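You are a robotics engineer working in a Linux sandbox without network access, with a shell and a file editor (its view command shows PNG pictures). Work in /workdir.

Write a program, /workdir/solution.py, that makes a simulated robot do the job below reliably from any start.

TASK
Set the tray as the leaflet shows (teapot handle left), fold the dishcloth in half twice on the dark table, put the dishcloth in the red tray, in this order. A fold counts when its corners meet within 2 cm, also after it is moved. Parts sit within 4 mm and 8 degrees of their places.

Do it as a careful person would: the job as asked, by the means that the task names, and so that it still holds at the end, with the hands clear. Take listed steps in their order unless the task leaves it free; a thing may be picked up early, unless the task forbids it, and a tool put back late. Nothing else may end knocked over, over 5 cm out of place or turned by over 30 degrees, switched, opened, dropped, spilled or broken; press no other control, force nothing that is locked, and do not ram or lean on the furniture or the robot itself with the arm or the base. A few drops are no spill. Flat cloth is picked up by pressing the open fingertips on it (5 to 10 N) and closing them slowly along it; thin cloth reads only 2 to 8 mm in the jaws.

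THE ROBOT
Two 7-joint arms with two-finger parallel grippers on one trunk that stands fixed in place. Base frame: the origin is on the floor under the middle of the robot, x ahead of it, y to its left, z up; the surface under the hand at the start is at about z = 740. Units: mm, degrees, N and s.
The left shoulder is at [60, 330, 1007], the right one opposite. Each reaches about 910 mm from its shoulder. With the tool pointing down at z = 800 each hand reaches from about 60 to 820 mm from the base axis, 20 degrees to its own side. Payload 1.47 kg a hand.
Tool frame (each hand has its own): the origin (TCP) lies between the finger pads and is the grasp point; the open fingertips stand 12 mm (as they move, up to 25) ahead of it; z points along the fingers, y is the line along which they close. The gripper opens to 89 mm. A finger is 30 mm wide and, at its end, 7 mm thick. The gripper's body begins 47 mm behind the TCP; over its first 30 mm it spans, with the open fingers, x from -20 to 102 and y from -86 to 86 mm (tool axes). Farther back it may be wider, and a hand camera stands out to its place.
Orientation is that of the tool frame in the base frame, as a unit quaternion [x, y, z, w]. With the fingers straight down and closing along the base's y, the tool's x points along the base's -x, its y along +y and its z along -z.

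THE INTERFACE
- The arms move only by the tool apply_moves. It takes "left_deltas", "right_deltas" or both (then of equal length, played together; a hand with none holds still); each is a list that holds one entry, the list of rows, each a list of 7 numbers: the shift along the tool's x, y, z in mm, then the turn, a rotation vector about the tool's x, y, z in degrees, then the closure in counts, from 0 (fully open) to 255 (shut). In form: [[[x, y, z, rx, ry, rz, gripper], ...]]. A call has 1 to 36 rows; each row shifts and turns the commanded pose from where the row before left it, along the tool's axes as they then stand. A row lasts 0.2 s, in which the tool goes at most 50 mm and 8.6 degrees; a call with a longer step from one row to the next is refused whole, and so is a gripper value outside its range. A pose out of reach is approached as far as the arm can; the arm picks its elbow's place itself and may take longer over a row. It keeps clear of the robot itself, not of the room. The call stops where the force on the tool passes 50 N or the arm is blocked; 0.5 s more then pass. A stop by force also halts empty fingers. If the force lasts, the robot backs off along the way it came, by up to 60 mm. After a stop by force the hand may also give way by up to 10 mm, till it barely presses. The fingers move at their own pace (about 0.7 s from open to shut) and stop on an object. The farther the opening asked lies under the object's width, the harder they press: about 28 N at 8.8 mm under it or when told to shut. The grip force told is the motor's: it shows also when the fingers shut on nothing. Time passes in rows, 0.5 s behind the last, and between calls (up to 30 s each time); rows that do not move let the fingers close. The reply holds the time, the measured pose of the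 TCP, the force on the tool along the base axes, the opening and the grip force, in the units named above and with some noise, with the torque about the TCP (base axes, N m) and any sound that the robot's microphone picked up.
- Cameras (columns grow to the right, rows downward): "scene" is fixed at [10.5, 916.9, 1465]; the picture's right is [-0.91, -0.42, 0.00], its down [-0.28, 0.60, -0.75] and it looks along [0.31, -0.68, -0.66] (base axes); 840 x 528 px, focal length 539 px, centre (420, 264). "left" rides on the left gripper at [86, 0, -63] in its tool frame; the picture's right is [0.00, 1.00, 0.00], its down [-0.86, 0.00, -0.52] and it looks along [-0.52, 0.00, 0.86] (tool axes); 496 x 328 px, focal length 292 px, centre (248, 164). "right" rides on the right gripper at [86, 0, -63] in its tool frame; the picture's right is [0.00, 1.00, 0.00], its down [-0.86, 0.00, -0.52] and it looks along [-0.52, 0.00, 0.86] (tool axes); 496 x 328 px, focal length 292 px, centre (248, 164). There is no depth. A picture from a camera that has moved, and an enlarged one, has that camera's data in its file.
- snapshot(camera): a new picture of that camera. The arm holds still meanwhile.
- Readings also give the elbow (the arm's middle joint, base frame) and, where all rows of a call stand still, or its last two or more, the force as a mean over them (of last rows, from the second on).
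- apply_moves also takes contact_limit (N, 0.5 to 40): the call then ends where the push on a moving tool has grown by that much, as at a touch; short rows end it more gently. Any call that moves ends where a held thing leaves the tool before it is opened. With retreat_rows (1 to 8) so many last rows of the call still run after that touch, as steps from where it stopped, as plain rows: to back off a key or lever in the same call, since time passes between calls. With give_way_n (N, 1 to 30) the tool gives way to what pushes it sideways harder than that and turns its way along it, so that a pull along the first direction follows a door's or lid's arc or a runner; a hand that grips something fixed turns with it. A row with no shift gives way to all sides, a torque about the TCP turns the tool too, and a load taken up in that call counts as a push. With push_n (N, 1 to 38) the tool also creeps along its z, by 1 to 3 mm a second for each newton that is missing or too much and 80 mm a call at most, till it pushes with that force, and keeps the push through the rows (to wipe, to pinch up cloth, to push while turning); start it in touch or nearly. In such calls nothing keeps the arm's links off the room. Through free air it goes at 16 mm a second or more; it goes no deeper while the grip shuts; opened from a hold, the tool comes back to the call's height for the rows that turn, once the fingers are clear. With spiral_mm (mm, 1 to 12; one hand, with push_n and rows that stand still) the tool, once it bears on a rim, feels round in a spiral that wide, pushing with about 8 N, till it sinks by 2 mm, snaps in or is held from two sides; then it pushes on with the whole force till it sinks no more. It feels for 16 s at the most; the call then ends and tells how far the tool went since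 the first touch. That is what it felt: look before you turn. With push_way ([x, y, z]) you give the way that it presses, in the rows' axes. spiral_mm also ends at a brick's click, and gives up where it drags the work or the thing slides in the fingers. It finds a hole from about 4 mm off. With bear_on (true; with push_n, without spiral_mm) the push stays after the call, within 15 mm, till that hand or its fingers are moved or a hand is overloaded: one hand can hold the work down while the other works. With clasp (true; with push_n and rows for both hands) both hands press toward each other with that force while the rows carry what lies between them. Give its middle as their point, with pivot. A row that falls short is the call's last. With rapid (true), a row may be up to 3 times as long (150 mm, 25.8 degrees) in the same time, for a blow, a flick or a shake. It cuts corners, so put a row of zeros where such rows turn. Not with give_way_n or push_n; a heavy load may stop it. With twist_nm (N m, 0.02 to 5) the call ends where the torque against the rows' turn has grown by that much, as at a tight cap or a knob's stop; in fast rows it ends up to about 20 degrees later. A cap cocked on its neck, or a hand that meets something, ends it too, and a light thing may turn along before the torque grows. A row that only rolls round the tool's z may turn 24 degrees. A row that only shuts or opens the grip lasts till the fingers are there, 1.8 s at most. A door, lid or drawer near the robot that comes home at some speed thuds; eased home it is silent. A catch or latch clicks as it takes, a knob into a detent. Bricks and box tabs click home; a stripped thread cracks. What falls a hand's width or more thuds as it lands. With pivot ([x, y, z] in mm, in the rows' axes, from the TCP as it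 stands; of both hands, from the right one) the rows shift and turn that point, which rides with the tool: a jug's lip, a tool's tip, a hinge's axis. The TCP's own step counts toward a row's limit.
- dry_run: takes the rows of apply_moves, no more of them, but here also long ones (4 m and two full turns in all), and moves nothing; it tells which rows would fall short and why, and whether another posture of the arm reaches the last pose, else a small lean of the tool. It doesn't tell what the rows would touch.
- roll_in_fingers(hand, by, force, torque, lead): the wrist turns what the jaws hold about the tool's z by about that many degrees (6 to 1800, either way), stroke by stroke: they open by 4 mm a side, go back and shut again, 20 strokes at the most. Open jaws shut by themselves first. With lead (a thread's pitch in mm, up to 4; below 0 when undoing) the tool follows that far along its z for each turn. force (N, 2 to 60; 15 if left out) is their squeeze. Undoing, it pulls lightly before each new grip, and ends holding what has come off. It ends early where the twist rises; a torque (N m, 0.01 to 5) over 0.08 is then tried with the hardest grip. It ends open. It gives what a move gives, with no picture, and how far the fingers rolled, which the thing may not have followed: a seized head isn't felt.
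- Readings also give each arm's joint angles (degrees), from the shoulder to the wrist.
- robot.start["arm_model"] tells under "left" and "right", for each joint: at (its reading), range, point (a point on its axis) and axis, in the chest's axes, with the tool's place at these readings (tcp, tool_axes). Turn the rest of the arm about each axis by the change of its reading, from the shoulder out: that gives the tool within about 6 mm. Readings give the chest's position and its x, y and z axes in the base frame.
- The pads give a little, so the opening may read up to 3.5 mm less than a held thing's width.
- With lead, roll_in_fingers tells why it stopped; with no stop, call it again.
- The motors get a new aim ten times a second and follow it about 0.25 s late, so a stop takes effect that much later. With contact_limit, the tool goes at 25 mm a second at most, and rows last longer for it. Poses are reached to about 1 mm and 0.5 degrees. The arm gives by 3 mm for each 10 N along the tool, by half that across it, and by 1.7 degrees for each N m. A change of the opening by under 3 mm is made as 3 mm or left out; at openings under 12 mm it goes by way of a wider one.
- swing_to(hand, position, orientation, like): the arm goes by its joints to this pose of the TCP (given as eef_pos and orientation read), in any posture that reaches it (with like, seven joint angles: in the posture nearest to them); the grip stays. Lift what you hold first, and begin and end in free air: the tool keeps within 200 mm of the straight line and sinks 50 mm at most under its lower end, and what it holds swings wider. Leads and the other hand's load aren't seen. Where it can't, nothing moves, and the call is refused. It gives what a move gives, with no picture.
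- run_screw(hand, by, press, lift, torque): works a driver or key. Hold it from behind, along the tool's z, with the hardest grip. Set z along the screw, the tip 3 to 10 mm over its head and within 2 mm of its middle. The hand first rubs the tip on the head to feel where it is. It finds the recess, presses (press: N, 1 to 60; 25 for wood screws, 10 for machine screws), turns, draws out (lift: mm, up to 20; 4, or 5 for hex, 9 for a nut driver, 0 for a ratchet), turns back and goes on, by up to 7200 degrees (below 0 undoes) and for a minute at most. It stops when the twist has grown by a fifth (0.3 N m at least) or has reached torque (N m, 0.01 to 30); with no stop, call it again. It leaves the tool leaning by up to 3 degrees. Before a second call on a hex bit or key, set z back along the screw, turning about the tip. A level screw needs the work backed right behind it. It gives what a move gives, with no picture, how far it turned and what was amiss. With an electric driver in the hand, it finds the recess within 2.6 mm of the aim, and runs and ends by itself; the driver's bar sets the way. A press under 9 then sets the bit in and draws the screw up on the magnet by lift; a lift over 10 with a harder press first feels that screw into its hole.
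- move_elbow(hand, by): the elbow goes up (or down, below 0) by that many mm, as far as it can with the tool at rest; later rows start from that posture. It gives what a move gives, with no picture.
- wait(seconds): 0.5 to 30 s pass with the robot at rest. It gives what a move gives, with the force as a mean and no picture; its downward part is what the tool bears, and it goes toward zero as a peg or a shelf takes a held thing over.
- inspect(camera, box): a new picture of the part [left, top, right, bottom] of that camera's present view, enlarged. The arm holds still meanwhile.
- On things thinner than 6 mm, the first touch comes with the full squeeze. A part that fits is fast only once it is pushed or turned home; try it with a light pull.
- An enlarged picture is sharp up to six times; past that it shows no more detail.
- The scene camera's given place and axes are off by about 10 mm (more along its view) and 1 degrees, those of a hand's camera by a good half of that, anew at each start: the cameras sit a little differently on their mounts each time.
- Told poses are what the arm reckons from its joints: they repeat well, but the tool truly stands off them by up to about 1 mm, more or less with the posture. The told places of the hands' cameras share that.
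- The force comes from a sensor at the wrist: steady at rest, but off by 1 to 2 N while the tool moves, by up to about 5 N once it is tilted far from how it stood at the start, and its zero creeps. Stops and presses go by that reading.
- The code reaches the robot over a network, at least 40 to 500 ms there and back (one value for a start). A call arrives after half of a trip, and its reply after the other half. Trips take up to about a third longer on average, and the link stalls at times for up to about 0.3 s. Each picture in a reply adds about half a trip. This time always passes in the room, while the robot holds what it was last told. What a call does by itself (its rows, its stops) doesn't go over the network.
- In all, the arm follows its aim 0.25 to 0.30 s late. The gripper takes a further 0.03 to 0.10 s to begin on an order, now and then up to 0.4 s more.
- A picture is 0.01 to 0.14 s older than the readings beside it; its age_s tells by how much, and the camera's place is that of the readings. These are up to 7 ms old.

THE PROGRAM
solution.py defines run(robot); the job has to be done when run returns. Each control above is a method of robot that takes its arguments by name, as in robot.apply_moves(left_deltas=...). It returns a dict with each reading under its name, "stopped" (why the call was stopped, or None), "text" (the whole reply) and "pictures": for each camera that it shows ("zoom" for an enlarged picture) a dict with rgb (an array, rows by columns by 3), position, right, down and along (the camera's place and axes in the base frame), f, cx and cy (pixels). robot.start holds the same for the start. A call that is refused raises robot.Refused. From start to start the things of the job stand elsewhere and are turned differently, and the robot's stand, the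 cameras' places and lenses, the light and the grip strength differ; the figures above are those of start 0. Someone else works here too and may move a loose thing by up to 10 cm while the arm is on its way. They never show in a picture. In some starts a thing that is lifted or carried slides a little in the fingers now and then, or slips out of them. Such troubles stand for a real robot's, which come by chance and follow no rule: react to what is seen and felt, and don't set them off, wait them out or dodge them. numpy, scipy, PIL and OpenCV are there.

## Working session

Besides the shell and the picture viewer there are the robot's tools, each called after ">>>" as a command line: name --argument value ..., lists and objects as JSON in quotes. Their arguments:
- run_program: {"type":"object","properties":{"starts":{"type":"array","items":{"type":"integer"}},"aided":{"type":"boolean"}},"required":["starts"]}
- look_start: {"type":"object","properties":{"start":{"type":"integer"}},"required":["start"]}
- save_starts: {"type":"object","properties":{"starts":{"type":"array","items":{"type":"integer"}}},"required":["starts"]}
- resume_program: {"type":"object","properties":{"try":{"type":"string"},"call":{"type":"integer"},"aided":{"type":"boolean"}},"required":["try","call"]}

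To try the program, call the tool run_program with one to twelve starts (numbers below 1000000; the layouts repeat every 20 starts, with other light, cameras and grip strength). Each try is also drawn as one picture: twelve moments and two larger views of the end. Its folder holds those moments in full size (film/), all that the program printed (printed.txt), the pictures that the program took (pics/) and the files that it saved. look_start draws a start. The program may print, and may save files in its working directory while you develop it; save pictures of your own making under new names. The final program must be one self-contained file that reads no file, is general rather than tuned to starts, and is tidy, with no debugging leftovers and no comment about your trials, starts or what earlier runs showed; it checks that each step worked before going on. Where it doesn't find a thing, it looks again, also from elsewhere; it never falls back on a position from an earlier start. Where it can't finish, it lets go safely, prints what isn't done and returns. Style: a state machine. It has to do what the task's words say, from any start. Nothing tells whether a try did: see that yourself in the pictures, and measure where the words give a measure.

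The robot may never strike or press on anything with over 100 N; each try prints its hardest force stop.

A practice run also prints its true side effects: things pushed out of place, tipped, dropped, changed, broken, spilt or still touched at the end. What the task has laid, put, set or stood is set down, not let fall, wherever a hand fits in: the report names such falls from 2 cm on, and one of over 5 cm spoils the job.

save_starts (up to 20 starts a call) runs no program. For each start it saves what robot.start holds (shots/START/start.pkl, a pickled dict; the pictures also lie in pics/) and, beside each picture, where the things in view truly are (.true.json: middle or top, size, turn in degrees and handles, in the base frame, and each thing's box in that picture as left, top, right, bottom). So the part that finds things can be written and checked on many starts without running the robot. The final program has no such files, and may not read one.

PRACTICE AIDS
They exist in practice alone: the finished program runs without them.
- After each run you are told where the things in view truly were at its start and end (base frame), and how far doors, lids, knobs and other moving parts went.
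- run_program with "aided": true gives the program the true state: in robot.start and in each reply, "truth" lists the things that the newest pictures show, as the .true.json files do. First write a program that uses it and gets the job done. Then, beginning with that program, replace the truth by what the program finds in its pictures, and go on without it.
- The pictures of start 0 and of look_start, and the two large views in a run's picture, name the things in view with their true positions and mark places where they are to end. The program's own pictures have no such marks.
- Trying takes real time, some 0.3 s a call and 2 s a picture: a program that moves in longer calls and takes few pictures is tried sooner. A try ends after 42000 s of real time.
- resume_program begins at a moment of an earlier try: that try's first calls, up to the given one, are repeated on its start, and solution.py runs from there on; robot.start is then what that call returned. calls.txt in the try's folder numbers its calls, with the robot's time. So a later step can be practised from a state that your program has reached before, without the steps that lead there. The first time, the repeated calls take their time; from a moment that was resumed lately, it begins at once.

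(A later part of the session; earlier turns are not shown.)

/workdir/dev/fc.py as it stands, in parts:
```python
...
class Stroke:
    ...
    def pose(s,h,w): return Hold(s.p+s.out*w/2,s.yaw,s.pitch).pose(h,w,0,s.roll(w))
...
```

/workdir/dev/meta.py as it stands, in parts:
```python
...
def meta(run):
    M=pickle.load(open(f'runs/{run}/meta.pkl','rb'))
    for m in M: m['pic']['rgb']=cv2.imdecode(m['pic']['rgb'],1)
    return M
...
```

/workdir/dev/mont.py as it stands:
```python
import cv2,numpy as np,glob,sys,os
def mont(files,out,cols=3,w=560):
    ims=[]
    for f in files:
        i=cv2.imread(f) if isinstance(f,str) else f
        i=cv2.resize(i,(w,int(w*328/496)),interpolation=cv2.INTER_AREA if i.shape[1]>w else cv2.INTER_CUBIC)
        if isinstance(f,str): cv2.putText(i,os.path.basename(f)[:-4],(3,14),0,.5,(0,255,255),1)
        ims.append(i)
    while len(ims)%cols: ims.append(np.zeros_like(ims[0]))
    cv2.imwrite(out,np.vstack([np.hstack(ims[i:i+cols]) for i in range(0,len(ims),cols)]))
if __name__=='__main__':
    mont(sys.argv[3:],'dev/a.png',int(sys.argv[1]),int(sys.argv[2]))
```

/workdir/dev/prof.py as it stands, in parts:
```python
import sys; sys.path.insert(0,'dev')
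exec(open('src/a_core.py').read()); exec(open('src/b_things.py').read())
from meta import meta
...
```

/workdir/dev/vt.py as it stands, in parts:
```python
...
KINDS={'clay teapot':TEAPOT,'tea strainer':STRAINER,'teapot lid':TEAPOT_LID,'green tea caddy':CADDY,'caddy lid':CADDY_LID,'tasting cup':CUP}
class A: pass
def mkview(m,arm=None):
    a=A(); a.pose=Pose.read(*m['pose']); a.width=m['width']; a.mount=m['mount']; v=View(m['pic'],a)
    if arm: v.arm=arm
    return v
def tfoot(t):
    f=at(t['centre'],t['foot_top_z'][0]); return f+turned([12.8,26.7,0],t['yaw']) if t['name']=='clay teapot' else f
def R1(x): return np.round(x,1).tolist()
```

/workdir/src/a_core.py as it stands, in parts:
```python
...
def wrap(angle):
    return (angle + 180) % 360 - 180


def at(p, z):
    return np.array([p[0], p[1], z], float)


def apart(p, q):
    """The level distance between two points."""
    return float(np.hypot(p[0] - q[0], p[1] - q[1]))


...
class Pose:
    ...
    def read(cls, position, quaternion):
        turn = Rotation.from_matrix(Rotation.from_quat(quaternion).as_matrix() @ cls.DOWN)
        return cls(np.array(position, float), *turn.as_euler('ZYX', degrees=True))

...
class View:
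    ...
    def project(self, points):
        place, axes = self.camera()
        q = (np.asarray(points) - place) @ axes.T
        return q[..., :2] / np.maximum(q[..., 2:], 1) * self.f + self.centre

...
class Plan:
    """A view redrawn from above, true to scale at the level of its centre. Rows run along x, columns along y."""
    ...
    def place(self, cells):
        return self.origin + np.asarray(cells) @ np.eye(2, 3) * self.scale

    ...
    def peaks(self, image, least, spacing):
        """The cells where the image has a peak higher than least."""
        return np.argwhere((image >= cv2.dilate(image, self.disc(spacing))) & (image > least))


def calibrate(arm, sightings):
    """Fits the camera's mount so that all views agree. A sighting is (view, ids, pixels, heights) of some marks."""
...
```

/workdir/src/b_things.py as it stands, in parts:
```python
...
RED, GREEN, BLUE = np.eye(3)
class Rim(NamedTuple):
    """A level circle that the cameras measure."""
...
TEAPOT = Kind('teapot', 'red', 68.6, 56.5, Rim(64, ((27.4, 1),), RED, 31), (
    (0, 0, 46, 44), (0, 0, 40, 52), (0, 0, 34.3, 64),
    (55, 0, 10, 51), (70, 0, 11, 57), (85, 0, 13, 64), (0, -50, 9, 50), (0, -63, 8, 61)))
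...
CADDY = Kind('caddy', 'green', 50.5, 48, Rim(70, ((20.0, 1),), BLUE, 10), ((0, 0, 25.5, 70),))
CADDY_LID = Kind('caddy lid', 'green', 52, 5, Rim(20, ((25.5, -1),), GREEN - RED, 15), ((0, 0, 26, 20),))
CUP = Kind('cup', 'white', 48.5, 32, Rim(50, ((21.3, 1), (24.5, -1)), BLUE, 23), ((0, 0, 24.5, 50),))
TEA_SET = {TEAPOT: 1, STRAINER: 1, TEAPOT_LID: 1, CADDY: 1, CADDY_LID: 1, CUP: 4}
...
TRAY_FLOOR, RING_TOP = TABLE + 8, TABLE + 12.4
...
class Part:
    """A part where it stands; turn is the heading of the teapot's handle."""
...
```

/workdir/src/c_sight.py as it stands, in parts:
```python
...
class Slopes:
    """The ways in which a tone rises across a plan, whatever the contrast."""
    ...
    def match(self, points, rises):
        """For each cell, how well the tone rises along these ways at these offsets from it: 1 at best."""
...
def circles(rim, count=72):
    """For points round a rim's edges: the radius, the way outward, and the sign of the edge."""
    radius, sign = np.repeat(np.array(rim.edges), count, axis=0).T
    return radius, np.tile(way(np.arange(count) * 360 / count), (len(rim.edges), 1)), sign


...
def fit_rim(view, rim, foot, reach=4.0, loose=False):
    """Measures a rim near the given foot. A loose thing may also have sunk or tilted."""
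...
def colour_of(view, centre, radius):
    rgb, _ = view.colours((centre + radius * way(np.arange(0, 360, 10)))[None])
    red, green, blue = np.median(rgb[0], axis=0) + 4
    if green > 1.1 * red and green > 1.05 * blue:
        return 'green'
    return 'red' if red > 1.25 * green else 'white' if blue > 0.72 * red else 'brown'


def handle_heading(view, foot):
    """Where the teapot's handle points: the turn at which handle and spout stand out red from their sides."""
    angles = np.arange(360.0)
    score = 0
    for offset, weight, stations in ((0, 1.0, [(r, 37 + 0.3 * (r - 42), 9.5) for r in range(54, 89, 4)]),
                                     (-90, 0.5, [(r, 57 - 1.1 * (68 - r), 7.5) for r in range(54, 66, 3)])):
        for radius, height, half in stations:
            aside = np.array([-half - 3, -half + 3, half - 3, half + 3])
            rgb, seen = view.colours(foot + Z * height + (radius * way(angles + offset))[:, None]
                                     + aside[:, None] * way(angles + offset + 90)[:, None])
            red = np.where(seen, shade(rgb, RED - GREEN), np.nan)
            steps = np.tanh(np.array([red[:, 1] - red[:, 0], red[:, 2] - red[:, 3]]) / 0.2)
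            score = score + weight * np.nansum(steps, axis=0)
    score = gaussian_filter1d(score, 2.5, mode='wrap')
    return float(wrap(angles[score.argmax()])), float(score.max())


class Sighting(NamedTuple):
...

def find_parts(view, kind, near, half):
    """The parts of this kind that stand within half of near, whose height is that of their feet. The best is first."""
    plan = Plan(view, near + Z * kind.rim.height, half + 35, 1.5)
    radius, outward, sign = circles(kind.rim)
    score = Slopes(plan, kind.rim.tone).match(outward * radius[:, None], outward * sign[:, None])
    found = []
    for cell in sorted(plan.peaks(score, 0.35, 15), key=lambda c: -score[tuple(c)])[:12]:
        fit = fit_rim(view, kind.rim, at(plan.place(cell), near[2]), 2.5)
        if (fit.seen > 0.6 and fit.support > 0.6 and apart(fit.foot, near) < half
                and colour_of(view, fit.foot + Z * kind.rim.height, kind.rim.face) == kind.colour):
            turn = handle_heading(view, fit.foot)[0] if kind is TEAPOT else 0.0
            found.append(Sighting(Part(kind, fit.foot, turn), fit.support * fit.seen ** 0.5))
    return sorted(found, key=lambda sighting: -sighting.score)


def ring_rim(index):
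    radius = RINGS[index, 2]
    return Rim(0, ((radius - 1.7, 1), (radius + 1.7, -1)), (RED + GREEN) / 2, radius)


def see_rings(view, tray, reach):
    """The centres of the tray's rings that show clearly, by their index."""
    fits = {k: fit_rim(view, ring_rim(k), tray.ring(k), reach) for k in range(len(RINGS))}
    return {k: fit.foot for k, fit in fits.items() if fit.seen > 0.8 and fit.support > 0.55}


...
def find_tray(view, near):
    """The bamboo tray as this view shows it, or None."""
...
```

```bash
cd /workdir && cat dev/fc.py dev/f16.py dev/f7.py; cat dev/v1.py dev/vt.py; cat dev/keys.py dev/pars.py dev/f3.py dev/meta.py
```

```text
def tz(a): return float(a.pose.p[2]+a.pose.axes[2,2]*fingertip(a.width)-15*abs(a.pose.axes[2,0])-740)
def corners(rig):
    rig.reply=rig.robot.wait(seconds=.5)
    t=[t for t in rig.reply['truth'] if t['name']=='dishcloth'] or [t for t in rig.truth if t['name']=='dishcloth']
    return np.array(t[0]['own_corners'])[[1,0,2,3]],t[0]
def state(rig,tag):
    c,t=corners(rig); log(tag,'e1',(c[:2]-c[2:]).astype(int)[:,:2].tolist(),'e2',(c[[0,2]]-c[[1,3]]).astype(int)[:,:2].tolist(),'max',int(np.linalg.norm(c[:,None]-c,axis=2).max()),'h',int(t['top_z']-740)); return c
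def gather(rig,holds,opening,thickness,F=7,anchor=0*Y,up=85,last=14,shut=True):
    def each(steps): return {arm: steps(arm, hold) for arm, hold in holds.items()}
    stop = (rig.move(each(lambda a, h: [Step(h.pose(up, opening), opening), h.pose(min(up,40), opening)]), hold=2)
            or rig.move(each(lambda a, h: [h.pose(thickness + 3, opening)]), pace=8, hold=1))
    rig.move(each(lambda a, h: [Step(rows=4)]), push_n=F, bear_on=True)
    z1=[round(tz(a),1) for a in holds]
    widths = list(np.linspace(opening, last, int((opening - last) / 6) + 2)[1:])+([0] if shut else [])
    rig.move(each(lambda a, h: [Step(a.pose.shifted(a.pose.axes[:, 2] * (fingertip(opening) - fingertip(max(w,4)))+anchor*(opening-max(w,4))/2), w) for w in widths]), hold=2 if shut else 1, push_n=F, bear_on=True)
    log(' z',z1,[round(tz(a),1) for a in holds],'w',[a.width for a in holds])
def spread(rig,holds,opening,F,anchor,extra=6):
    rig.move({a:[Step(rows=5)] for a in holds},push_n=F,bear_on=True); z=[round(tz(a),1) for a in holds]
    w0={a:a.width for a in holds}
    rig.move({a:[Step(a.pose.shifted(a.pose.axes[:,2]*(fingertip(w0[a])-fingertip(w))-anchor*(w-w0[a])/2),w) for w in np.linspace(14,opening+extra,int(opening/6))] for a in holds},hold=2,push_n=F,bear_on=True)
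    log(' spread z',z,[round(tz(a),1) for a in holds])
def fold1(rig,tray,hulls,dR=0,dL=0,pre=None):
    L,R=rig.left,rig.right; red=tray.centre+[-85,-625,0]
    L.go_to_rest()
    near=at([450,tray.centre[1]-350],740)
    s=find_sheet(look_at(R,near,500,120,hulls),near); near=s.centre
    views=[look_at(R,near+d,dist,yaw,hulls) for yaw,dist,d in ((270,440,0*X),(180,480,X*20),(90,440,X*60))]
    sheets=[find_sheet(v,near) for v in views]
    log('cal',[(len(s.squares),bool(s.whole),s.size.round().tolist()) for s in sheets],calibrate_on_cloth(R,views,sheets)*10,R.mount)
    sheets=[find_sheet(v,near) for v in views]; s=sheets[-1]
    if pre:
        for m,dx in pre:
            e=s.ends(s.ends(s.centre-s.y*100,s.x)[0]+s.x*dx,s.y)[0]
            for pitch in (0,-10,-20,-30):
                st=Stroke(R,e+s.y*m,-s.y,s.turn+180,-.8,pitch,.3)
                if R.reaches(st.pose(0,m)): break
            travel(R,st.pose(80,m+5),hulls,width=m+5); strokes(rig,[st],m+5,14,10,thick=2,shut=True); R.move(Step(rows=3))
            R.move(Step(R.pose.shifted(Z*3),20,2),R.pose.shifted(Z*45),pace=12)
        zoom(rig,R,'pre')
        s=find_sheet(look_at(R,near+X*60,440,90,hulls),near)
    a,b=s.ends(s.centre,s.y); P={R:s.middle(a+s.y*22,s.x)+s.x*dR,L:s.middle(b-s.y*22,s.x)+s.x*dL}
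    yaw=heading(P[L]-P[R]); holds={h:Hold(P[h],yaw) for h in P}; half=apart(P[L],P[R])/2
    for h in (R,L): travel(h,holds[h].pose(110,46),hulls,width=46)
    pinch(rig,holds,46,1)
    xf=min(red[0]-85,335); yc=max(tray.centre[1]-225-125,-175)
    lay(rig,{R:Hold(np.array([xf,yc-half,0]),90),L:Hold(np.array([xf,yc+half,0]),90)},-X,s.size[0]/2-27,10)
    let_go(rig,[R,L],-X); c=state(rig,'fold1'); log(' z',c[[0,2],2]-740)
    travel(L,Pose(np.array([xf+30,yc+300,960]),30),hulls)
    near=at([xf+70,yc],740); s=find_sheet(look_at(R,near,340,180,hulls),near,743); log(' sheet',s.size,s.turn,bool(s.whole))
    return s,xf,yc,red
ZS=[]
def zoom(rig,arm,label,box=(158,125,338,245)):
    r=rig.robot.inspect(camera=arm.name,box=list(box)); im=np.asarray(r['pictures']['zoom']['rgb'],np.uint8)[:,:,::-1].copy()
    im=cv2.resize(im,(330,220),interpolation=cv2.INTER_AREA); cv2.putText(im,label,(3,20),0,.7,(0,255,255),2); ZS.append(im); cv2.imwrite('z.png',np.hstack(ZS))
def drag(rig,holds,by,F,thick=6):
    rig.move({a:[Step(h.pose(45),0,3)] for a,h in holds.items()},hold=2); rig.move({a:[h.pose(thick+3)] for a,h in holds.items()},pace=10,hold=1)
    rig.move({a:[Step(rows=6)] for a in holds},push_n=F,bear_on=True); z=[round(tz(a),1) for a in holds]
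    rig.move({a:[a.pose.shifted(by)] for a in holds},pace=4,hold=2,push_n=F,bear_on=True); log(' drag z',z,[round(tz(a),1) for a in holds])
    rig.move({a:[a.pose.shifted(Z*45)] for a in holds},pace=15)

def gather2(rig,holds,w0,F,mid=24,cam=None,thick=4,rise=0):
    rig.move({a:[Step(h.pose(85,w0),w0,3),h.pose(30,w0)] for a,h in holds.items()},hold=2)
    rig.move({a:[h.pose(thick+4,w0)] for a,h in holds.items()},pace=8,hold=1)
    rig.move({a:[Step(rows=5)] for a in holds},push_n=F,bear_on=True); z=[round(tz(a),1) for a in holds]
    ws=np.linspace(w0,14,int(abs(w0-14)/6)+2)[1:].tolist()+[0]
    for k,part in enumerate([[w for w in ws if w>=mid],[w for w in ws if w<mid]]):
        w0=max(a.asked for a in holds)
        if k and rise:
            rig.move({a:[Step(a.pose.shifted(Z*rise),rows=2)] for a in holds}); rig.move({a:[Step(width=0)] for a in holds},hold=1); break
        rig.move({a:[Step(a.pose.shifted(a.pose.axes[:,2]*(fingertip(w0)-fingertip(max(w,4)))),w) for w in part] for a in holds},hold=2,push_n=F,bear_on=True)
        if cam and not k: zoom(rig,cam,f'w{part[-1]:.0f}')
    log(' z',z,[round(tz(a),1) for a in holds],'w',[a.width for a in holds])
class Stroke:
    """One finger stays with its inner face at p, the other stands toward `out`, higher by dh."""
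    def __init__(s,arm,p,out,yaw,dh,pitch=0,share=.5): s.arm,s.p,s.out,s.yaw,s.dh,s.pitch,s.share=arm,p,out,yaw,dh,pitch,share
    def roll(s,w): return float(np.degrees(s.dh/(w+7))*np.sign(way(s.yaw+90)@s.out))
    def pose(s,h,w): return Hold(s.p+s.out*w/2,s.yaw,s.pitch).pose(h,w,0,s.roll(w))
    def zero(s): s.t0=np.array(s.arm.reading('ft_torque')); s.f0=np.array(s.arm.reading('force'))
    def load(s):
        a=s.arm; f=np.array(a.reading('force'))-s.f0; t=(np.array(a.reading('ft_torque'))-s.t0)*1000-np.cross(a.pose.axes[:,2]*fingertip(a.width),f)
        return float(.5+t@np.cross(s.out,Z)/max(f[2],1)/(a.width+7))
def strokes(rig,S,w0,w1,F,thick=4,up=60,shut=False,tol=.13,zm=None,step=5,low=20):
    rig.move({s.arm:[Step(s.pose(up,w0),w0,3),s.pose(25,w0)] for s in S},hold=2)
    rig.move({s.arm:[s.pose(thick+4,w0)] for s in S},pace=8,hold=3)
    for s in S: s.zero()
    rig.move({s.arm:[Step(rows=7)] for s in S},push_n=F,bear_on=True); hist=[]
    for k in range(5):
        loads=[s.load() for s in S]; hist.append([(round(float(s.dh),1),round(l,2)) for s,l in zip(S,loads)][-1])
        if all(s.share is None or abs(l-s.share)<tol for s,l in zip(S,loads)) or k==4: break
        path={}
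        for s,l in zip(S,loads):
            r=s.roll(w0)
            if s.share is not None and abs(l-s.share)>=tol: s.dh+=np.clip((l-s.share)*2,-.8,.8)
            path[s.arm]=[replace(s.arm.pose,roll=s.arm.pose.roll+s.roll(w0)-r)]
        rig.move(path,hold=5,push_n=F,bear_on=True)
    z=[round(tz(s.arm),1) for s in S]
    ws=np.linspace(w0,w1,int(abs(w0-w1)/step)+2)[1:].tolist()+([0] if shut else [])
    for k,part in enumerate([ws] if zm is None else [[w for w in ws if w>=zm],[w for w in ws if w<zm]]):
        if not part: break
        w0=S[0].arm.asked
        def q(s,w):
            a=s.arm.pose; w=max(w,4)
            return replace(a,roll=a.roll+s.roll(max(w,low))-s.roll(max(w0,low))).shifted(a.axes[:,2]*(fingertip(w0)-fingertip(w))-s.out*(w0-w)/2)
        rig.move({s.arm:[Step(q(s,w),w) for w in part] for s in S},hold=2,push_n=F,bear_on=True)
        if zm is not None and not k: zoom(rig,S[-1].arm,f'w{part[-1]:.0f}')
    log(' bal',hist,'z',z,'w',[s.arm.width for s in S])
def rep(rig,tag):
    c,t=corners(rig); d=np.linalg.norm(c[:,None]-c,axis=2); d2=np.linalg.norm((c[:,None]-c)[...,:2],axis=2)
    log(tag,(c[[0,2,3]]-c[1]).round().astype(int).tolist(),'max',int(d.max()),int(d2.max()),'h',int(t['top_z']-740)); return c
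def cloth_job(rig,tray,hulls,par,yoff=0):
    L,R=rig.left,rig.right
    d,m,hs,over=par; log('PAR',par); W2=m+5
    s,xf,yc,red=fold1(rig,tray,hulls); u=s.y
    a,b=s.ends(s.centre,s.x); E={L:s.ends(a+s.x*25,s.y),R:s.ends(b-s.x*d,s.y)}
    yaws={R:(s.turn+180,0),L:(s.turn,-14)}
    M={L:42,R:m}
    S=[Stroke(h,E[h][0]+u*m,-u,yaws[h][0],-1.6,yaws[h][1],.3) for h in E]
    travel(R,S[-1].pose(110,W2),hulls,width=W2)
    travel(L,S[0].pose(110,W2).shifted(Y*150),hulls,width=W2)
    A={h:Hold(E[h][0]+u*m,*yaws[h]) for h in E}; B={h:Hold(E[h][1]-u*(m-2-over)+s.x*2,*yaws[h]) for h in E}
    strokes(rig,S,W2,14,10,up=85,shut=True)
    rig.move({h:[A[h].pose(20)] for h in E},pace=8,hold=1); zoom(rig,R,'lifted'); log(' w',L.width,R.width)
    rig.move({h:[A[h].pose(25,0,u*15),A[h].pose(48,0,u*45),B[h].pose(48,0,-u*35),B[h].pose(25,0,-u*8),B[h].pose(hs+2)] for h in E},pace=12,hold=2); zoom(rig,R,'down')
    rig.move({h:[Step(B[h].pose(hs+2,w,u*(w-4)/2),w) for w in (14,24,35,46)] for h in E},pace=12,hold=2); zoom(rig,R,'open'); rep(rig,'open')
    rig.move({h:[B[h].pose(hs,46,u*21),B[h].pose(hs,46,u*(21+m-8))] for h in E},pace=6,hold=2); zoom(rig,R,'swept')
    rig.move({h:[Step(rows=8)] for h in E},push_n=10,bear_on=True)
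    rig.move({h:[h.pose.shifted(Z*60)] for h in E},pace=12,hold=1); c=rep(rig,'press')
    travel(L,Pose(np.array([xf+30,yc+300,960]),30),hulls)
    R.move(R.pose.raised_to(860)); R.move(camera_at(at(c[1]-Y*50,745),190,180,-20),hold=2); zoom(rig,R,'end',(100,50,400,250))
    h=Hold(at(c[1]-Y*14-X*14,740),180)
    R.move(Step(h.pose(70,0,-Y*40),0,4),h.pose(12,0,-Y*40),h.pose(11),pace=15,hold=1); R.move(Step(rows=8),push_n=10,bear_on=True); R.move(h.pose(90),pace=15); c=rep(rig,'press')
def tz(a): return float(a.pose.p[2]+a.pose.axes[2,2]*fingertip(a.width)-15*abs(a.pose.axes[2,0])-740)
def pincha(rig,holds,opening,thickness,F=7,anchor=0*Y,up=85):
    def each(steps): return {arm: steps(arm, hold) for arm, hold in holds.items()}
    stop = (rig.move(each(lambda a, h: [Step(h.pose(up, opening), opening), h.pose(40, opening)]), hold=2)
            or rig.move(each(lambda a, h: [h.pose(thickness + 3, opening)]), pace=8, hold=1))
    rig.move(each(lambda a, h: [Step(rows=4)]), push_n=F, bear_on=True)
    z1={a:tz(a) for a in holds}
    widths = list(np.linspace(opening, 14, int((opening - 14) / 6) + 2)[1:])+[0]
    rig.move(each(lambda a, h: [Step(a.pose.shifted(a.pose.axes[:, 2] * (fingertip(opening) - fingertip(max(w,4)))+anchor*(opening-max(w,4))/2), w) for w in widths]), hold=2, push_n=F, bear_on=True)
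    log(' pinch z',[round(z,1) for z in z1.values()],[round(tz(a),1) for a in holds],'w',[a.width for a in holds])
    return z1
def spread(rig,holds,opening,F,anchor,extra=6):
    rig.move({a:[Step(rows=5)] for a in holds},push_n=F,bear_on=True); z=[round(tz(a),1) for a in holds]
    w0={a:a.width for a in holds}
    rig.move({a:[Step(a.pose.shifted(a.pose.axes[:,2]*(fingertip(w0[a])-fingertip(w))-anchor*(w-w0[a])/2),w) for w in np.linspace(14,opening+extra,int(opening/6))] for a in holds},hold=2,push_n=F,bear_on=True)
    log(' spread z',z,[round(tz(a),1) for a in holds])
def cloth_job(rig,tray,hulls,par,yoff=0):
    robot=rig.robot; L,R=rig.left,rig.right; o=[1,0,2,3]
    def corners():
        rig.reply=robot.wait(seconds=.5)
        t=[t for t in rig.reply['truth'] if t['name']=='dishcloth'] or [t for t in rig.truth if t['name']=='dishcloth']
        return np.array(t[0]['own_corners'])[o],t[0]
    def state(tag):
        c,t=corners(); log(tag,'e1',(c[:2]-c[2:]).astype(int)[:,:2].tolist(),'e2',(c[[0,2]]-c[[1,3]]).astype(int)[:,:2].tolist(),'max',int(np.linalg.norm(c[:,None]-c,axis=2).max()),'h',int(t['top_z']-740)); return c
    W2,tail,F,F2,pin,W3,out3=par; log('PAR',par)
    red=tray.centre+[-85,-625,0]
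    L.go_to_rest()
    near=at([450,tray.centre[1]-350],740)
    s=find_sheet(look_at(R,near,500,120,hulls),near); near=s.centre
    views=[look_at(R,near+d,dist,yaw,hulls) for yaw,dist,d in ((270,440,0*X),(180,480,X*20),(90,440,X*60))]
    sheets=[find_sheet(v,near) for v in views]
    log('cal',[(len(s.squares),bool(s.whole),s.size.round().tolist()) for s in sheets],calibrate_on_cloth(R,views,sheets)*10,R.mount)
    sheets=[find_sheet(v,near) for v in views]; s=sheets[-1]
    a,b=s.ends(s.centre,s.y); P={R:s.middle(a+s.y*22,s.x),L:s.middle(b-s.y*22,s.x)}
    yaw=heading(P[L]-P[R]); holds={h:Hold(P[h],yaw) for h in P}; half=apart(P[L],P[R])/2
    for h in (R,L): travel(h,holds[h].pose(110,46),hulls,width=46)
    pinch(rig,holds,46,1); log(' w',R.width,L.width)
    xf=min(red[0]-85,335); yc=tray.centre[1]-225-132
    lay(rig,{R:Hold(np.array([xf,yc-half,0]),90),L:Hold(np.array([xf,yc+half,0]),90)},-X,s.size[0]/2-27,10)
    let_go(rig,[R,L],-X); c0=c=state('fold1')
    travel(L,Pose(np.array([xf+30,yc+300,960]),30),hulls)
    near=at([xf+70,yc],740); s=find_sheet(look_at(R,near,340,180,hulls),near,743); log(' sheet',s.size,s.turn,bool(s.whole))
    a,b=s.ends(s.centre,s.x); E={L:s.ends(a+s.x*25,s.y),R:s.ends(b-s.x*23,s.y)}; u=s.y; m=tail+W2
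    yaws={R:(s.turn+180,0),L:(s.turn,-12)}
    holds={h:Hold(E[h][0]+u*(tail+W2/2),*yaws[h]) for h in (L,R)}
    travel(R,holds[R].pose(110,W2),hulls,width=W2); travel(L,holds[L].pose(110,W2,Y*150),hulls,width=W2)
    for k in range(4):
        z0=pincha(rig,holds,W2,4,F,u)
        A={h:Hold(E[h][0]+u*m,*yaws[h]) for h in holds}; B={h:Hold(E[h][1]-u*(m-2),*yaws[h]) for h in holds}
        rig.move({h:[A[h].pose(14,0,u*0)] for h in holds},pace=8,hold=1); R.look('lifted2'); c=state('lifted'); log(' w',L.width,R.width)
        if abs(c[0,1]-c[2,1])<10 and 3<R.width<9 and L.width>2: break
        rig.move({h:[A[h].pose(5,0,-u*2)] for h in holds},pace=5,hold=1); spread(rig,holds,W2,F,u,10)
        rig.move({h:[h.pose.shifted(Z*15),h.pose.shifted(Z*70)] for h in holds},pace=12); c=state('undone'); R.look('undone')
    rig.move({h:[A[h].pose(25,0,u*15),A[h].pose(48,0,u*45),B[h].pose(48,0,-u*35),B[h].pose(25,0,-u*8),B[h].pose(13)] for h in holds},pace=12,hold=2); state('down')
    rig.move({h:[Step(B[h].pose(13,w,u*(w-4)/2),w) for w in (20,35,50)]+[B[h].pose(35,50,u*35),B[h].pose(70,50,u*35)] for h in holds},pace=12,hold=1); R.look('open'); state('open')
    Q={h:Hold(E[h][1]-u*pin,*yaws[h]) for h in holds}
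    rig.move({h:[Step(Q[h].pose(60),0,3)] for h in holds},hold=3); rig.move({h:[Q[h].pose(9)] for h in holds},pace=10,hold=1); R.look('pinned')
    spread(rig,holds,83,F2,u); R.look('swept'); state('swept')
    rig.move({h:[h.pose.shifted(Z*15),h.pose.shifted(Z*80)] for h in holds},pace=12); c=state('fold2')
    L.move(L.pose.shifted(Y*200+Z*100)); L.go_to_rest()
    near=at([xf+65,yc+70],740); s=find_sheet(look_at(R,near,330,180,hulls),near,746); log(' sheet',s.size,s.turn,bool(s.whole))
    a,b=s.ends(s.centre,s.y); hold=Hold(a+s.y*(W3/2-out3),s.turn+180)
    travel(R,hold.pose(110,W3),hulls,width=W3); R.move(hold.pose(45,W3))
    g=Hold(b-s.y*24+s.x*12,s.turn+270,-20); travel(L,g.pose(100,60,Y*60),hulls,width=60); L.move(g.pose(50,60),g.pose(10,60),pace=15,hold=1); L.move(Step(rows=4),push_n=6,bear_on=True); log(' pin z',tz(L)); state('pinned')
    pincha(rig,{R:hold},W3,7,7,s.y,45); state('pinched'); L.move(L.pose.shifted(Z*20),L.pose.shifted(Z*90+Y*100),Step(Pose(L.pose.p+Z*150+Y*200,L.pose.yaw,0))); R.move(R.pose.shifted(Z*25),pace=10,hold=1); w=R.width; R.look('lifted3'); state('lifted')
    T=lambda y,z:Hold(red+Y*y,180).pose(z)
    R.move(T(170,55),T(95,60),T(35,50),T(-30,20),pace=15,hold=1); log(' w',w,R.width); state('down')
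    let_go(rig,[R],-Y,20); state('tray')
    s=find_sheet(look_at(R,at(red-X*15,745),330,180,hulls),red,752); log(' sheet',s and (s.size,s.turn,(s.centre-red)[:2].round(),bool(s.whole)))
exec(open('dev/vt.py').read())
for run in ('020_start10','020_start17'):
    M=meta(run); arm=A(); arm.mount=np.zeros(6); V=[mkview(m,arm) for m in M]; T=[t for m in M[:7] for t in m['truth']]
    tt=[t for t in T if t['name']=='bamboo tea tray'][0]; lf=[t for t in T if 'leaflet' in t['name']][0]
    t0=time.time(); tray=find_tray(V[0],at([460,230],740)); print(tray,tt['centre'],round(time.time()-t0,1))
    for k in (0,1):
        h=find_leaflet(V[k],tray); print('leaf',h is not None and R1(h[:,:2].mean(0)),lf['centre'])
    S=[]
    for v in V[4:7]:
        tr=find_tray(v,tray.centre); r=see_rings(v,tr,2.5); print(R1(tr.centre),tr.turn,list(r)); S.append((v,np.array(list(r)),v.project(np.array(list(r.values()))),RING_TOP))
    print('cal',calibrate(arm,S),R1(arm.mount))
    rings=[(k,c) for v,ids,px,z in S for k,c in zip(ids,v.onto(px,z))]; tray=tray_through(rings,tray); print(tray,R1([(c-tray.ring(k))[:2] for k,c in rings]))
    for v,m in zip(V[:4],M):
        t0=time.time(); out=[]
        for kind in TEA_SET:
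            for s in find_parts(v,kind,tray.centre,450):
                c=[t for t in T if KINDS.get(t['name']) is kind]; t=min(c,key=lambda t:apart(tfoot(t),s.part.foot))
                out.append((kind.name,R1((s.part.foot-tfoot(t))[:2]),round(s.score,2))+((R1(wrap(s.part.turn-t['yaw']+90)),) if kind is TEAPOT else ()))
        print(m['label'],round(time.time()-t0,1),str(out).replace("np.float64","").replace(' ',''))
    for v,m in list(zip(V,M))[7:-1]:
        l,name=m['label'].split(' ',1); kind=[k for k in TEA_SET if k.name==name][0]
        t=min([t for t in m['truth'] if KINDS.get(t['name']) is kind],key=lambda t:apart(tfoot(t),v.pose.p))
        if l=='hover': print('\n',name,end=': ')
        if l in('hover','pre','after'):
            s=find_parts(v,kind,tfoot(t)+[4,3,0],35); print(l,s and (R1((s[0].part.foot-tfoot(t))[:2]),round(float(s[0].score),2),R1(wrap(s[0].part.turn-t['yaw']+90)) if kind is TEAPOT else ''),end=' ')
        elif l=='low':
            f=fit_rim(v,kind.rim,tfoot(t)+[1,1,1],4,True); print(l,R1(f.foot-tfoot(t)),R1(np.degrees(f.axis[:2])),R1([f.seen*10,f.support*10]),end=' ')
    print()
import sys,time; sys.path.insert(0,'dev')
for f in ('a_core','b_things','c_sight'): exec(open(f'src/{f}.py').read())
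from meta import meta
KINDS={'clay teapot':TEAPOT,'tea strainer':STRAINER,'teapot lid':TEAPOT_LID,'green tea caddy':CADDY,'caddy lid':CADDY_LID,'tasting cup':CUP}
class A: pass
def mkview(m,arm=None):
    a=A(); a.pose=Pose.read(*m['pose']); a.width=m['width']; a.mount=m['mount']; v=View(m['pic'],a)
    if arm: v.arm=arm
    return v
def tfoot(t):
    f=at(t['centre'],t['foot_top_z'][0]); return f+turned([12.8,26.7,0],t['yaw']) if t['name']=='clay teapot' else f
def R1(x): return np.round(x,1).tolist()
KEYS={0: [403, 363, 1054], 1: [420, 261, 1034], 2: [444, 130, 1059], 3: [400, 232, 1036], 4: [366, 284, 1084], 5: [424, 184, 1013], 6: [394, 242, 1077], 7: [427, 322, 1044], 8: [466, 387, 1014], 9: [392, 245, 1054], 10: [442, 433, 1057], 11: [386, 254, 1084], 12: [477, 405, 1020], 13: [445, 128, 1002], 14: [540, 344, 1003], 15: [487, 446, 996], 16: [392, 246, 1074], 17: [407, 221, 1082], 18: [625, 226, 976], 19: [412, 210, 1049]}
def start_no(robot):
    p=np.array(robot.start['left_eef_pos']); return min(KEYS,key=lambda k:np.linalg.norm(p-KEYS[k]))
PARS={10:(22,36,9,0),15:(22,40,9,0),12:(30,36,9,0),8:(30,40,9,0),0:(38,36,9,0),9:(38,40,9,0),4:(22,38,12,0),6:(30,38,12,0),16:(38,38,12,0),19:(22,44,9,0),7:(30,44,9,0),11:(16,38,9,0)}
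def run(robot):
    try:
        rig=Rig(robot); rig.truth=[]; rig.right.go_to_rest()
        rig.left.look(); robot.start['truth']+=rig.truth
        tray=Tray(at([t for t in robot.start['truth'] if t['name']=='bamboo tea tray'][0]['centre'],0))
        cloth_job(rig,tray,np.vstack([tray.hull(),[[tray.centre[0]-150,tray.centre[1]-60,130,815]]]),PARS[start_no(robot)],-35)
    finally: dump()
import sys,pickle,cv2,numpy as np; sys.path.insert(0,'dev')
from mont import mont
def meta(run):
    M=pickle.load(open(f'runs/{run}/meta.pkl','rb'))
    for m in M: m['pic']['rgb']=cv2.imdecode(m['pic']['rgb'],1)
    return M
if __name__=='__main__':
    M=meta(sys.argv[1]); ims=[]
    for i in eval(sys.argv[4]):
        im=M[i]['pic']['rgb'][:,:,::-1].copy(); cv2.putText(im,f"{i} {M[i]['label']}",(3,16),0,.6,(0,255,255),1); ims.append(im)
    mont(ims,'dev/a.png',int(sys.argv[2]),int(sys.argv[3]))
```

View /workdir/start0/pics/000_scene.png

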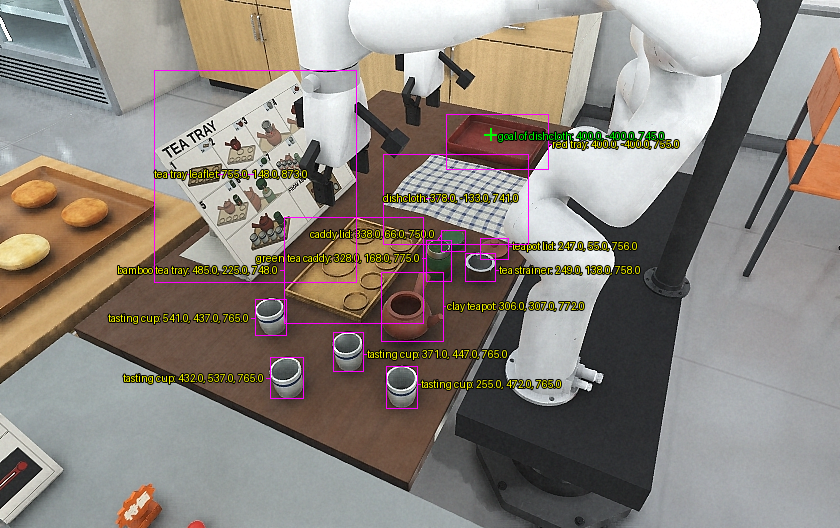

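```bash
cd /workdir && python3 - <<'EOF'
import re
s=open('src/c_sight.py').read()
old=s[s.index("def find_parts("):s.index("def ring_rim(")]
new='''def sight_part(view, kind, foot, reach=2.5):
    """The part of this kind that stands within reach of the foot, or None."""
    fit = fit_rim(view, kind.rim, foot, reach)
    if min(fit.seen, fit.support) < 0.6 or colour_of(view, fit.foot + Z * kind.rim.height, kind.rim.face) != kind.colour:
        return None
    turn, clear = handle_heading(view, fit.foot) if kind is TEAPOT else (0.0, 1.0)
    return Sighting(Part(kind, fit.foot, turn), fit.support * fit.seen ** 0.5) if clear > 0.3 else None


def find_parts(view, kind, near, half):
    """The parts of this kind that stand within half of near, whose height is that of their feet. The best is first."""
    plan = Plan(view, near + Z * kind.rim.height, half + 35, 1.5)
    radius, outward, sign = circles(kind.rim)
    score = Slopes(plan, kind.rim.tone).match(outward * radius[:, None], outward * sign[:, None])
    cells = sorted(plan.peaks(score, 0.35, 15), key=lambda c: -score[tuple(c)])[:12]
    sightings = [sight_part(view, kind, at(plan.place(cell), near[2])) for cell in cells]
    return distinct([s for s in sightings if s and apart(s.part.foot, near) < half])


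def distinct(sightings):
    """The sightings, the best first, without those that overlap a better one."""
    kept = []
    for sighting in sorted(sightings, key=lambda s: -s.score):
        if all(apart(sighting.part.foot, other.part.foot) > 40 for other in kept):
            kept.append(sighting)
    return kept


'''
s=s.replace(old,new)
s=s.replace("return float(wrap(angles[score.argmax()])), float(score.max())","return float(wrap(angles[score.argmax()])), float(score.max() / 22)")
s=s.replace('''"""Where the teapot's handle points: the turn at which handle and spout stand out red from their sides."""''','''"""The turn at which the teapot's handle and spout stand out red from their sides, and how clearly (up to 1)."""''')
open('src/c_sight.py','w').write(s)
s=open('src/b_things.py').read()
s=s.replace("Rim(20, ((25.5, -1),), GREEN - RED, 15)","Rim(20, ((25.5, -1),), GREEN, 15)")
open('src/b_things.py','w').write(s)
EOF
cat > dev/v2.py <<'EOF'
exec(open('dev/vt.py').read())
for run in ('020_start10','020_start17'):
    M=meta(run); arm=A(); arm.mount=np.zeros(6); V=[mkview(m,arm) for m in M]; T=[t for m in M[:7] for t in m['truth']]
    tray=find_tray(V[0],at([460,230],740)); S=[]
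    for v in V[4:7]:
        tr=find_tray(v,tray.centre); r=see_rings(v,tr,2.5); S.append((v,np.array(list(r)),v.project(np.array(list(r.values()))),RING_TOP))
    calibrate(arm,S)
    for v,m in zip(V[:7],M):
        t0=time.time(); out=[]
        for kind in TEA_SET:
            for s in find_parts(v,kind,tray.centre,450):
                c=[t for t in T if KINDS.get(t['name']) is kind]; t=min(c,key=lambda t:apart(tfoot(t),s.part.foot)); e=apart(s.part.foot,tfoot(t))
                if e>3 or kind in (TEAPOT,CADDY_LID): out.append((kind.name,R1((s.part.foot-tfoot(t))[:2]),round(s.score,2))+((R1(handle_heading(v,s.part.foot)[1]),) if kind is TEAPOT else ()))
        print(m['label'],round(time.time()-t0,1),str(out).replace("np.float64","").replace(' ',''))
    for v,m in list(zip(V,M))[7:-1]:
        l,name=m['label'].split(' ',1); kind=[k for k in TEA_SET if k.name==name][0]
        if kind not in (CADDY_LID,TEAPOT): continue
        t=min([t for t in m['truth'] if KINDS.get(t['name']) is kind],key=lambda t:apart(tfoot(t),v.pose.p))
        if l=='hover': print('\n',name,end=': ')
        if l in('hover','pre','after'):
            s=find_parts(v,kind,tfoot(t)+[4,3,0],35); print(l,s and (R1((s[0].part.foot-tfoot(t))[:2]),round(float(s[0].score),2),R1(handle_heading(v,s[0].part.foot)[1]) if kind is TEAPOT else ''),end=' ')
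        elif l=='low':
            f=fit_rim(v,kind.rim,tfoot(t)+[1,1,1],4,True); print(l,R1(f.foot-tfoot(t)),R1(np.degrees(f.axis[:2])),R1([f.seen*10,f.support*10]),end=' ')
    print()
EOF
python3 dev/v2.py; python3 dev/meta.py 020_start10 5 330 "list(range(7,37))"
```

```text
over 1.7 [('strainer',[420.6,368.7],(0.55)),('caddy',[-10.1,-38.7],(0.69)),('caddylid',[213.9,312.5],(1.0)),('caddylid',[0.8,0.1],(1.0)),('cup',[91.0,-25.0],(0.95))]
far 1.6 [('caddylid',[211.0,303.9],(1.0)),('cup',[90.7,-27.2],(0.85))]
left 1.8 [('caddylid',[218.0,275.3],(1.0)),('caddylid',[1.7,1.5],(0.88)),('cup',[93.5,-38.7],(0.9))]
near 1.8 [('teapot',[-1.9,0.2],(0.8),0.5),('caddylid',[0.5,-0.1],(1.0))]
tray 1.6 [('caddy',[-16.6,-17.1],(0.55))]
tray 1.1 []
tray 1.4 [('caddylid',[1.0,-0.2],(1.0))]

 teapot: hover ([-1.0, 0.6], 0.99, 0.5) pre [] low [0.2, 0.5, -0.5] [-0.4, 0.0] [8.3, 10.0] after ([0.2, 0.5], 1.0, 0.5) 
 caddy lid: hover ([1.0, -0.4], 0.99, '') pre ([1.3, -0.4], 0.88, '') low [5.1, -1.3, 4.0] [-1.9, -0.1] [5.6, 5.8] after [] 
over 1.7 [('teapot',[0.5,-1.0],(1.0),0.4),('strainer',[463.4,138.2],(0.5)),('caddylid',[-62.0,67.6],(1.0)),('caddylid',[2.0,0.3],(1.0)),('cup',[-166.9,-281.8],(0.79))]
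far 1.6 [('strainer',[221.9,280.7],(0.56))]
left 1.7 [('teapot',[1.5,-0.4],(0.92),0.6),('teapotlid',[268.4,74.6],(1.0))]
near 1.8 [('teapot',[-0.3,-1.1],(0.94),0.5),('caddylid',[-60.4,78.5],(1.0)),('caddylid',[1.5,0.4],(1.0)),('cup',[-166.5,-276.6],(0.85))]
tray 1.5 [('teapot',[0.4,-0.7],(0.84),0.4)]
tray 1.1 []
tray 1.5 [('caddy',[42.0,-7.0],(0.64)),('caddylid',[2.1,-0.3],(0.81)),('cup',[-172.3,-276.3],(0.98))]

 teapot: hover ([0.3, -0.1], 0.99, 0.5) pre ([0.3, -0.5], 0.82, 0.5) low [0.0, 0.5, -1.5] [0.0, -0.1] [9.6, 9.6] after ([0.5, -0.3], 0.94, 0.5) 
 caddy lid: hover ([1.1, -0.4], 0.99, '') pre ([1.5, -0.6], 0.85, '') low [3.3, -2.6, 2.7] [-0.1, 2.6] [5.6, 5.5] after [] 
```

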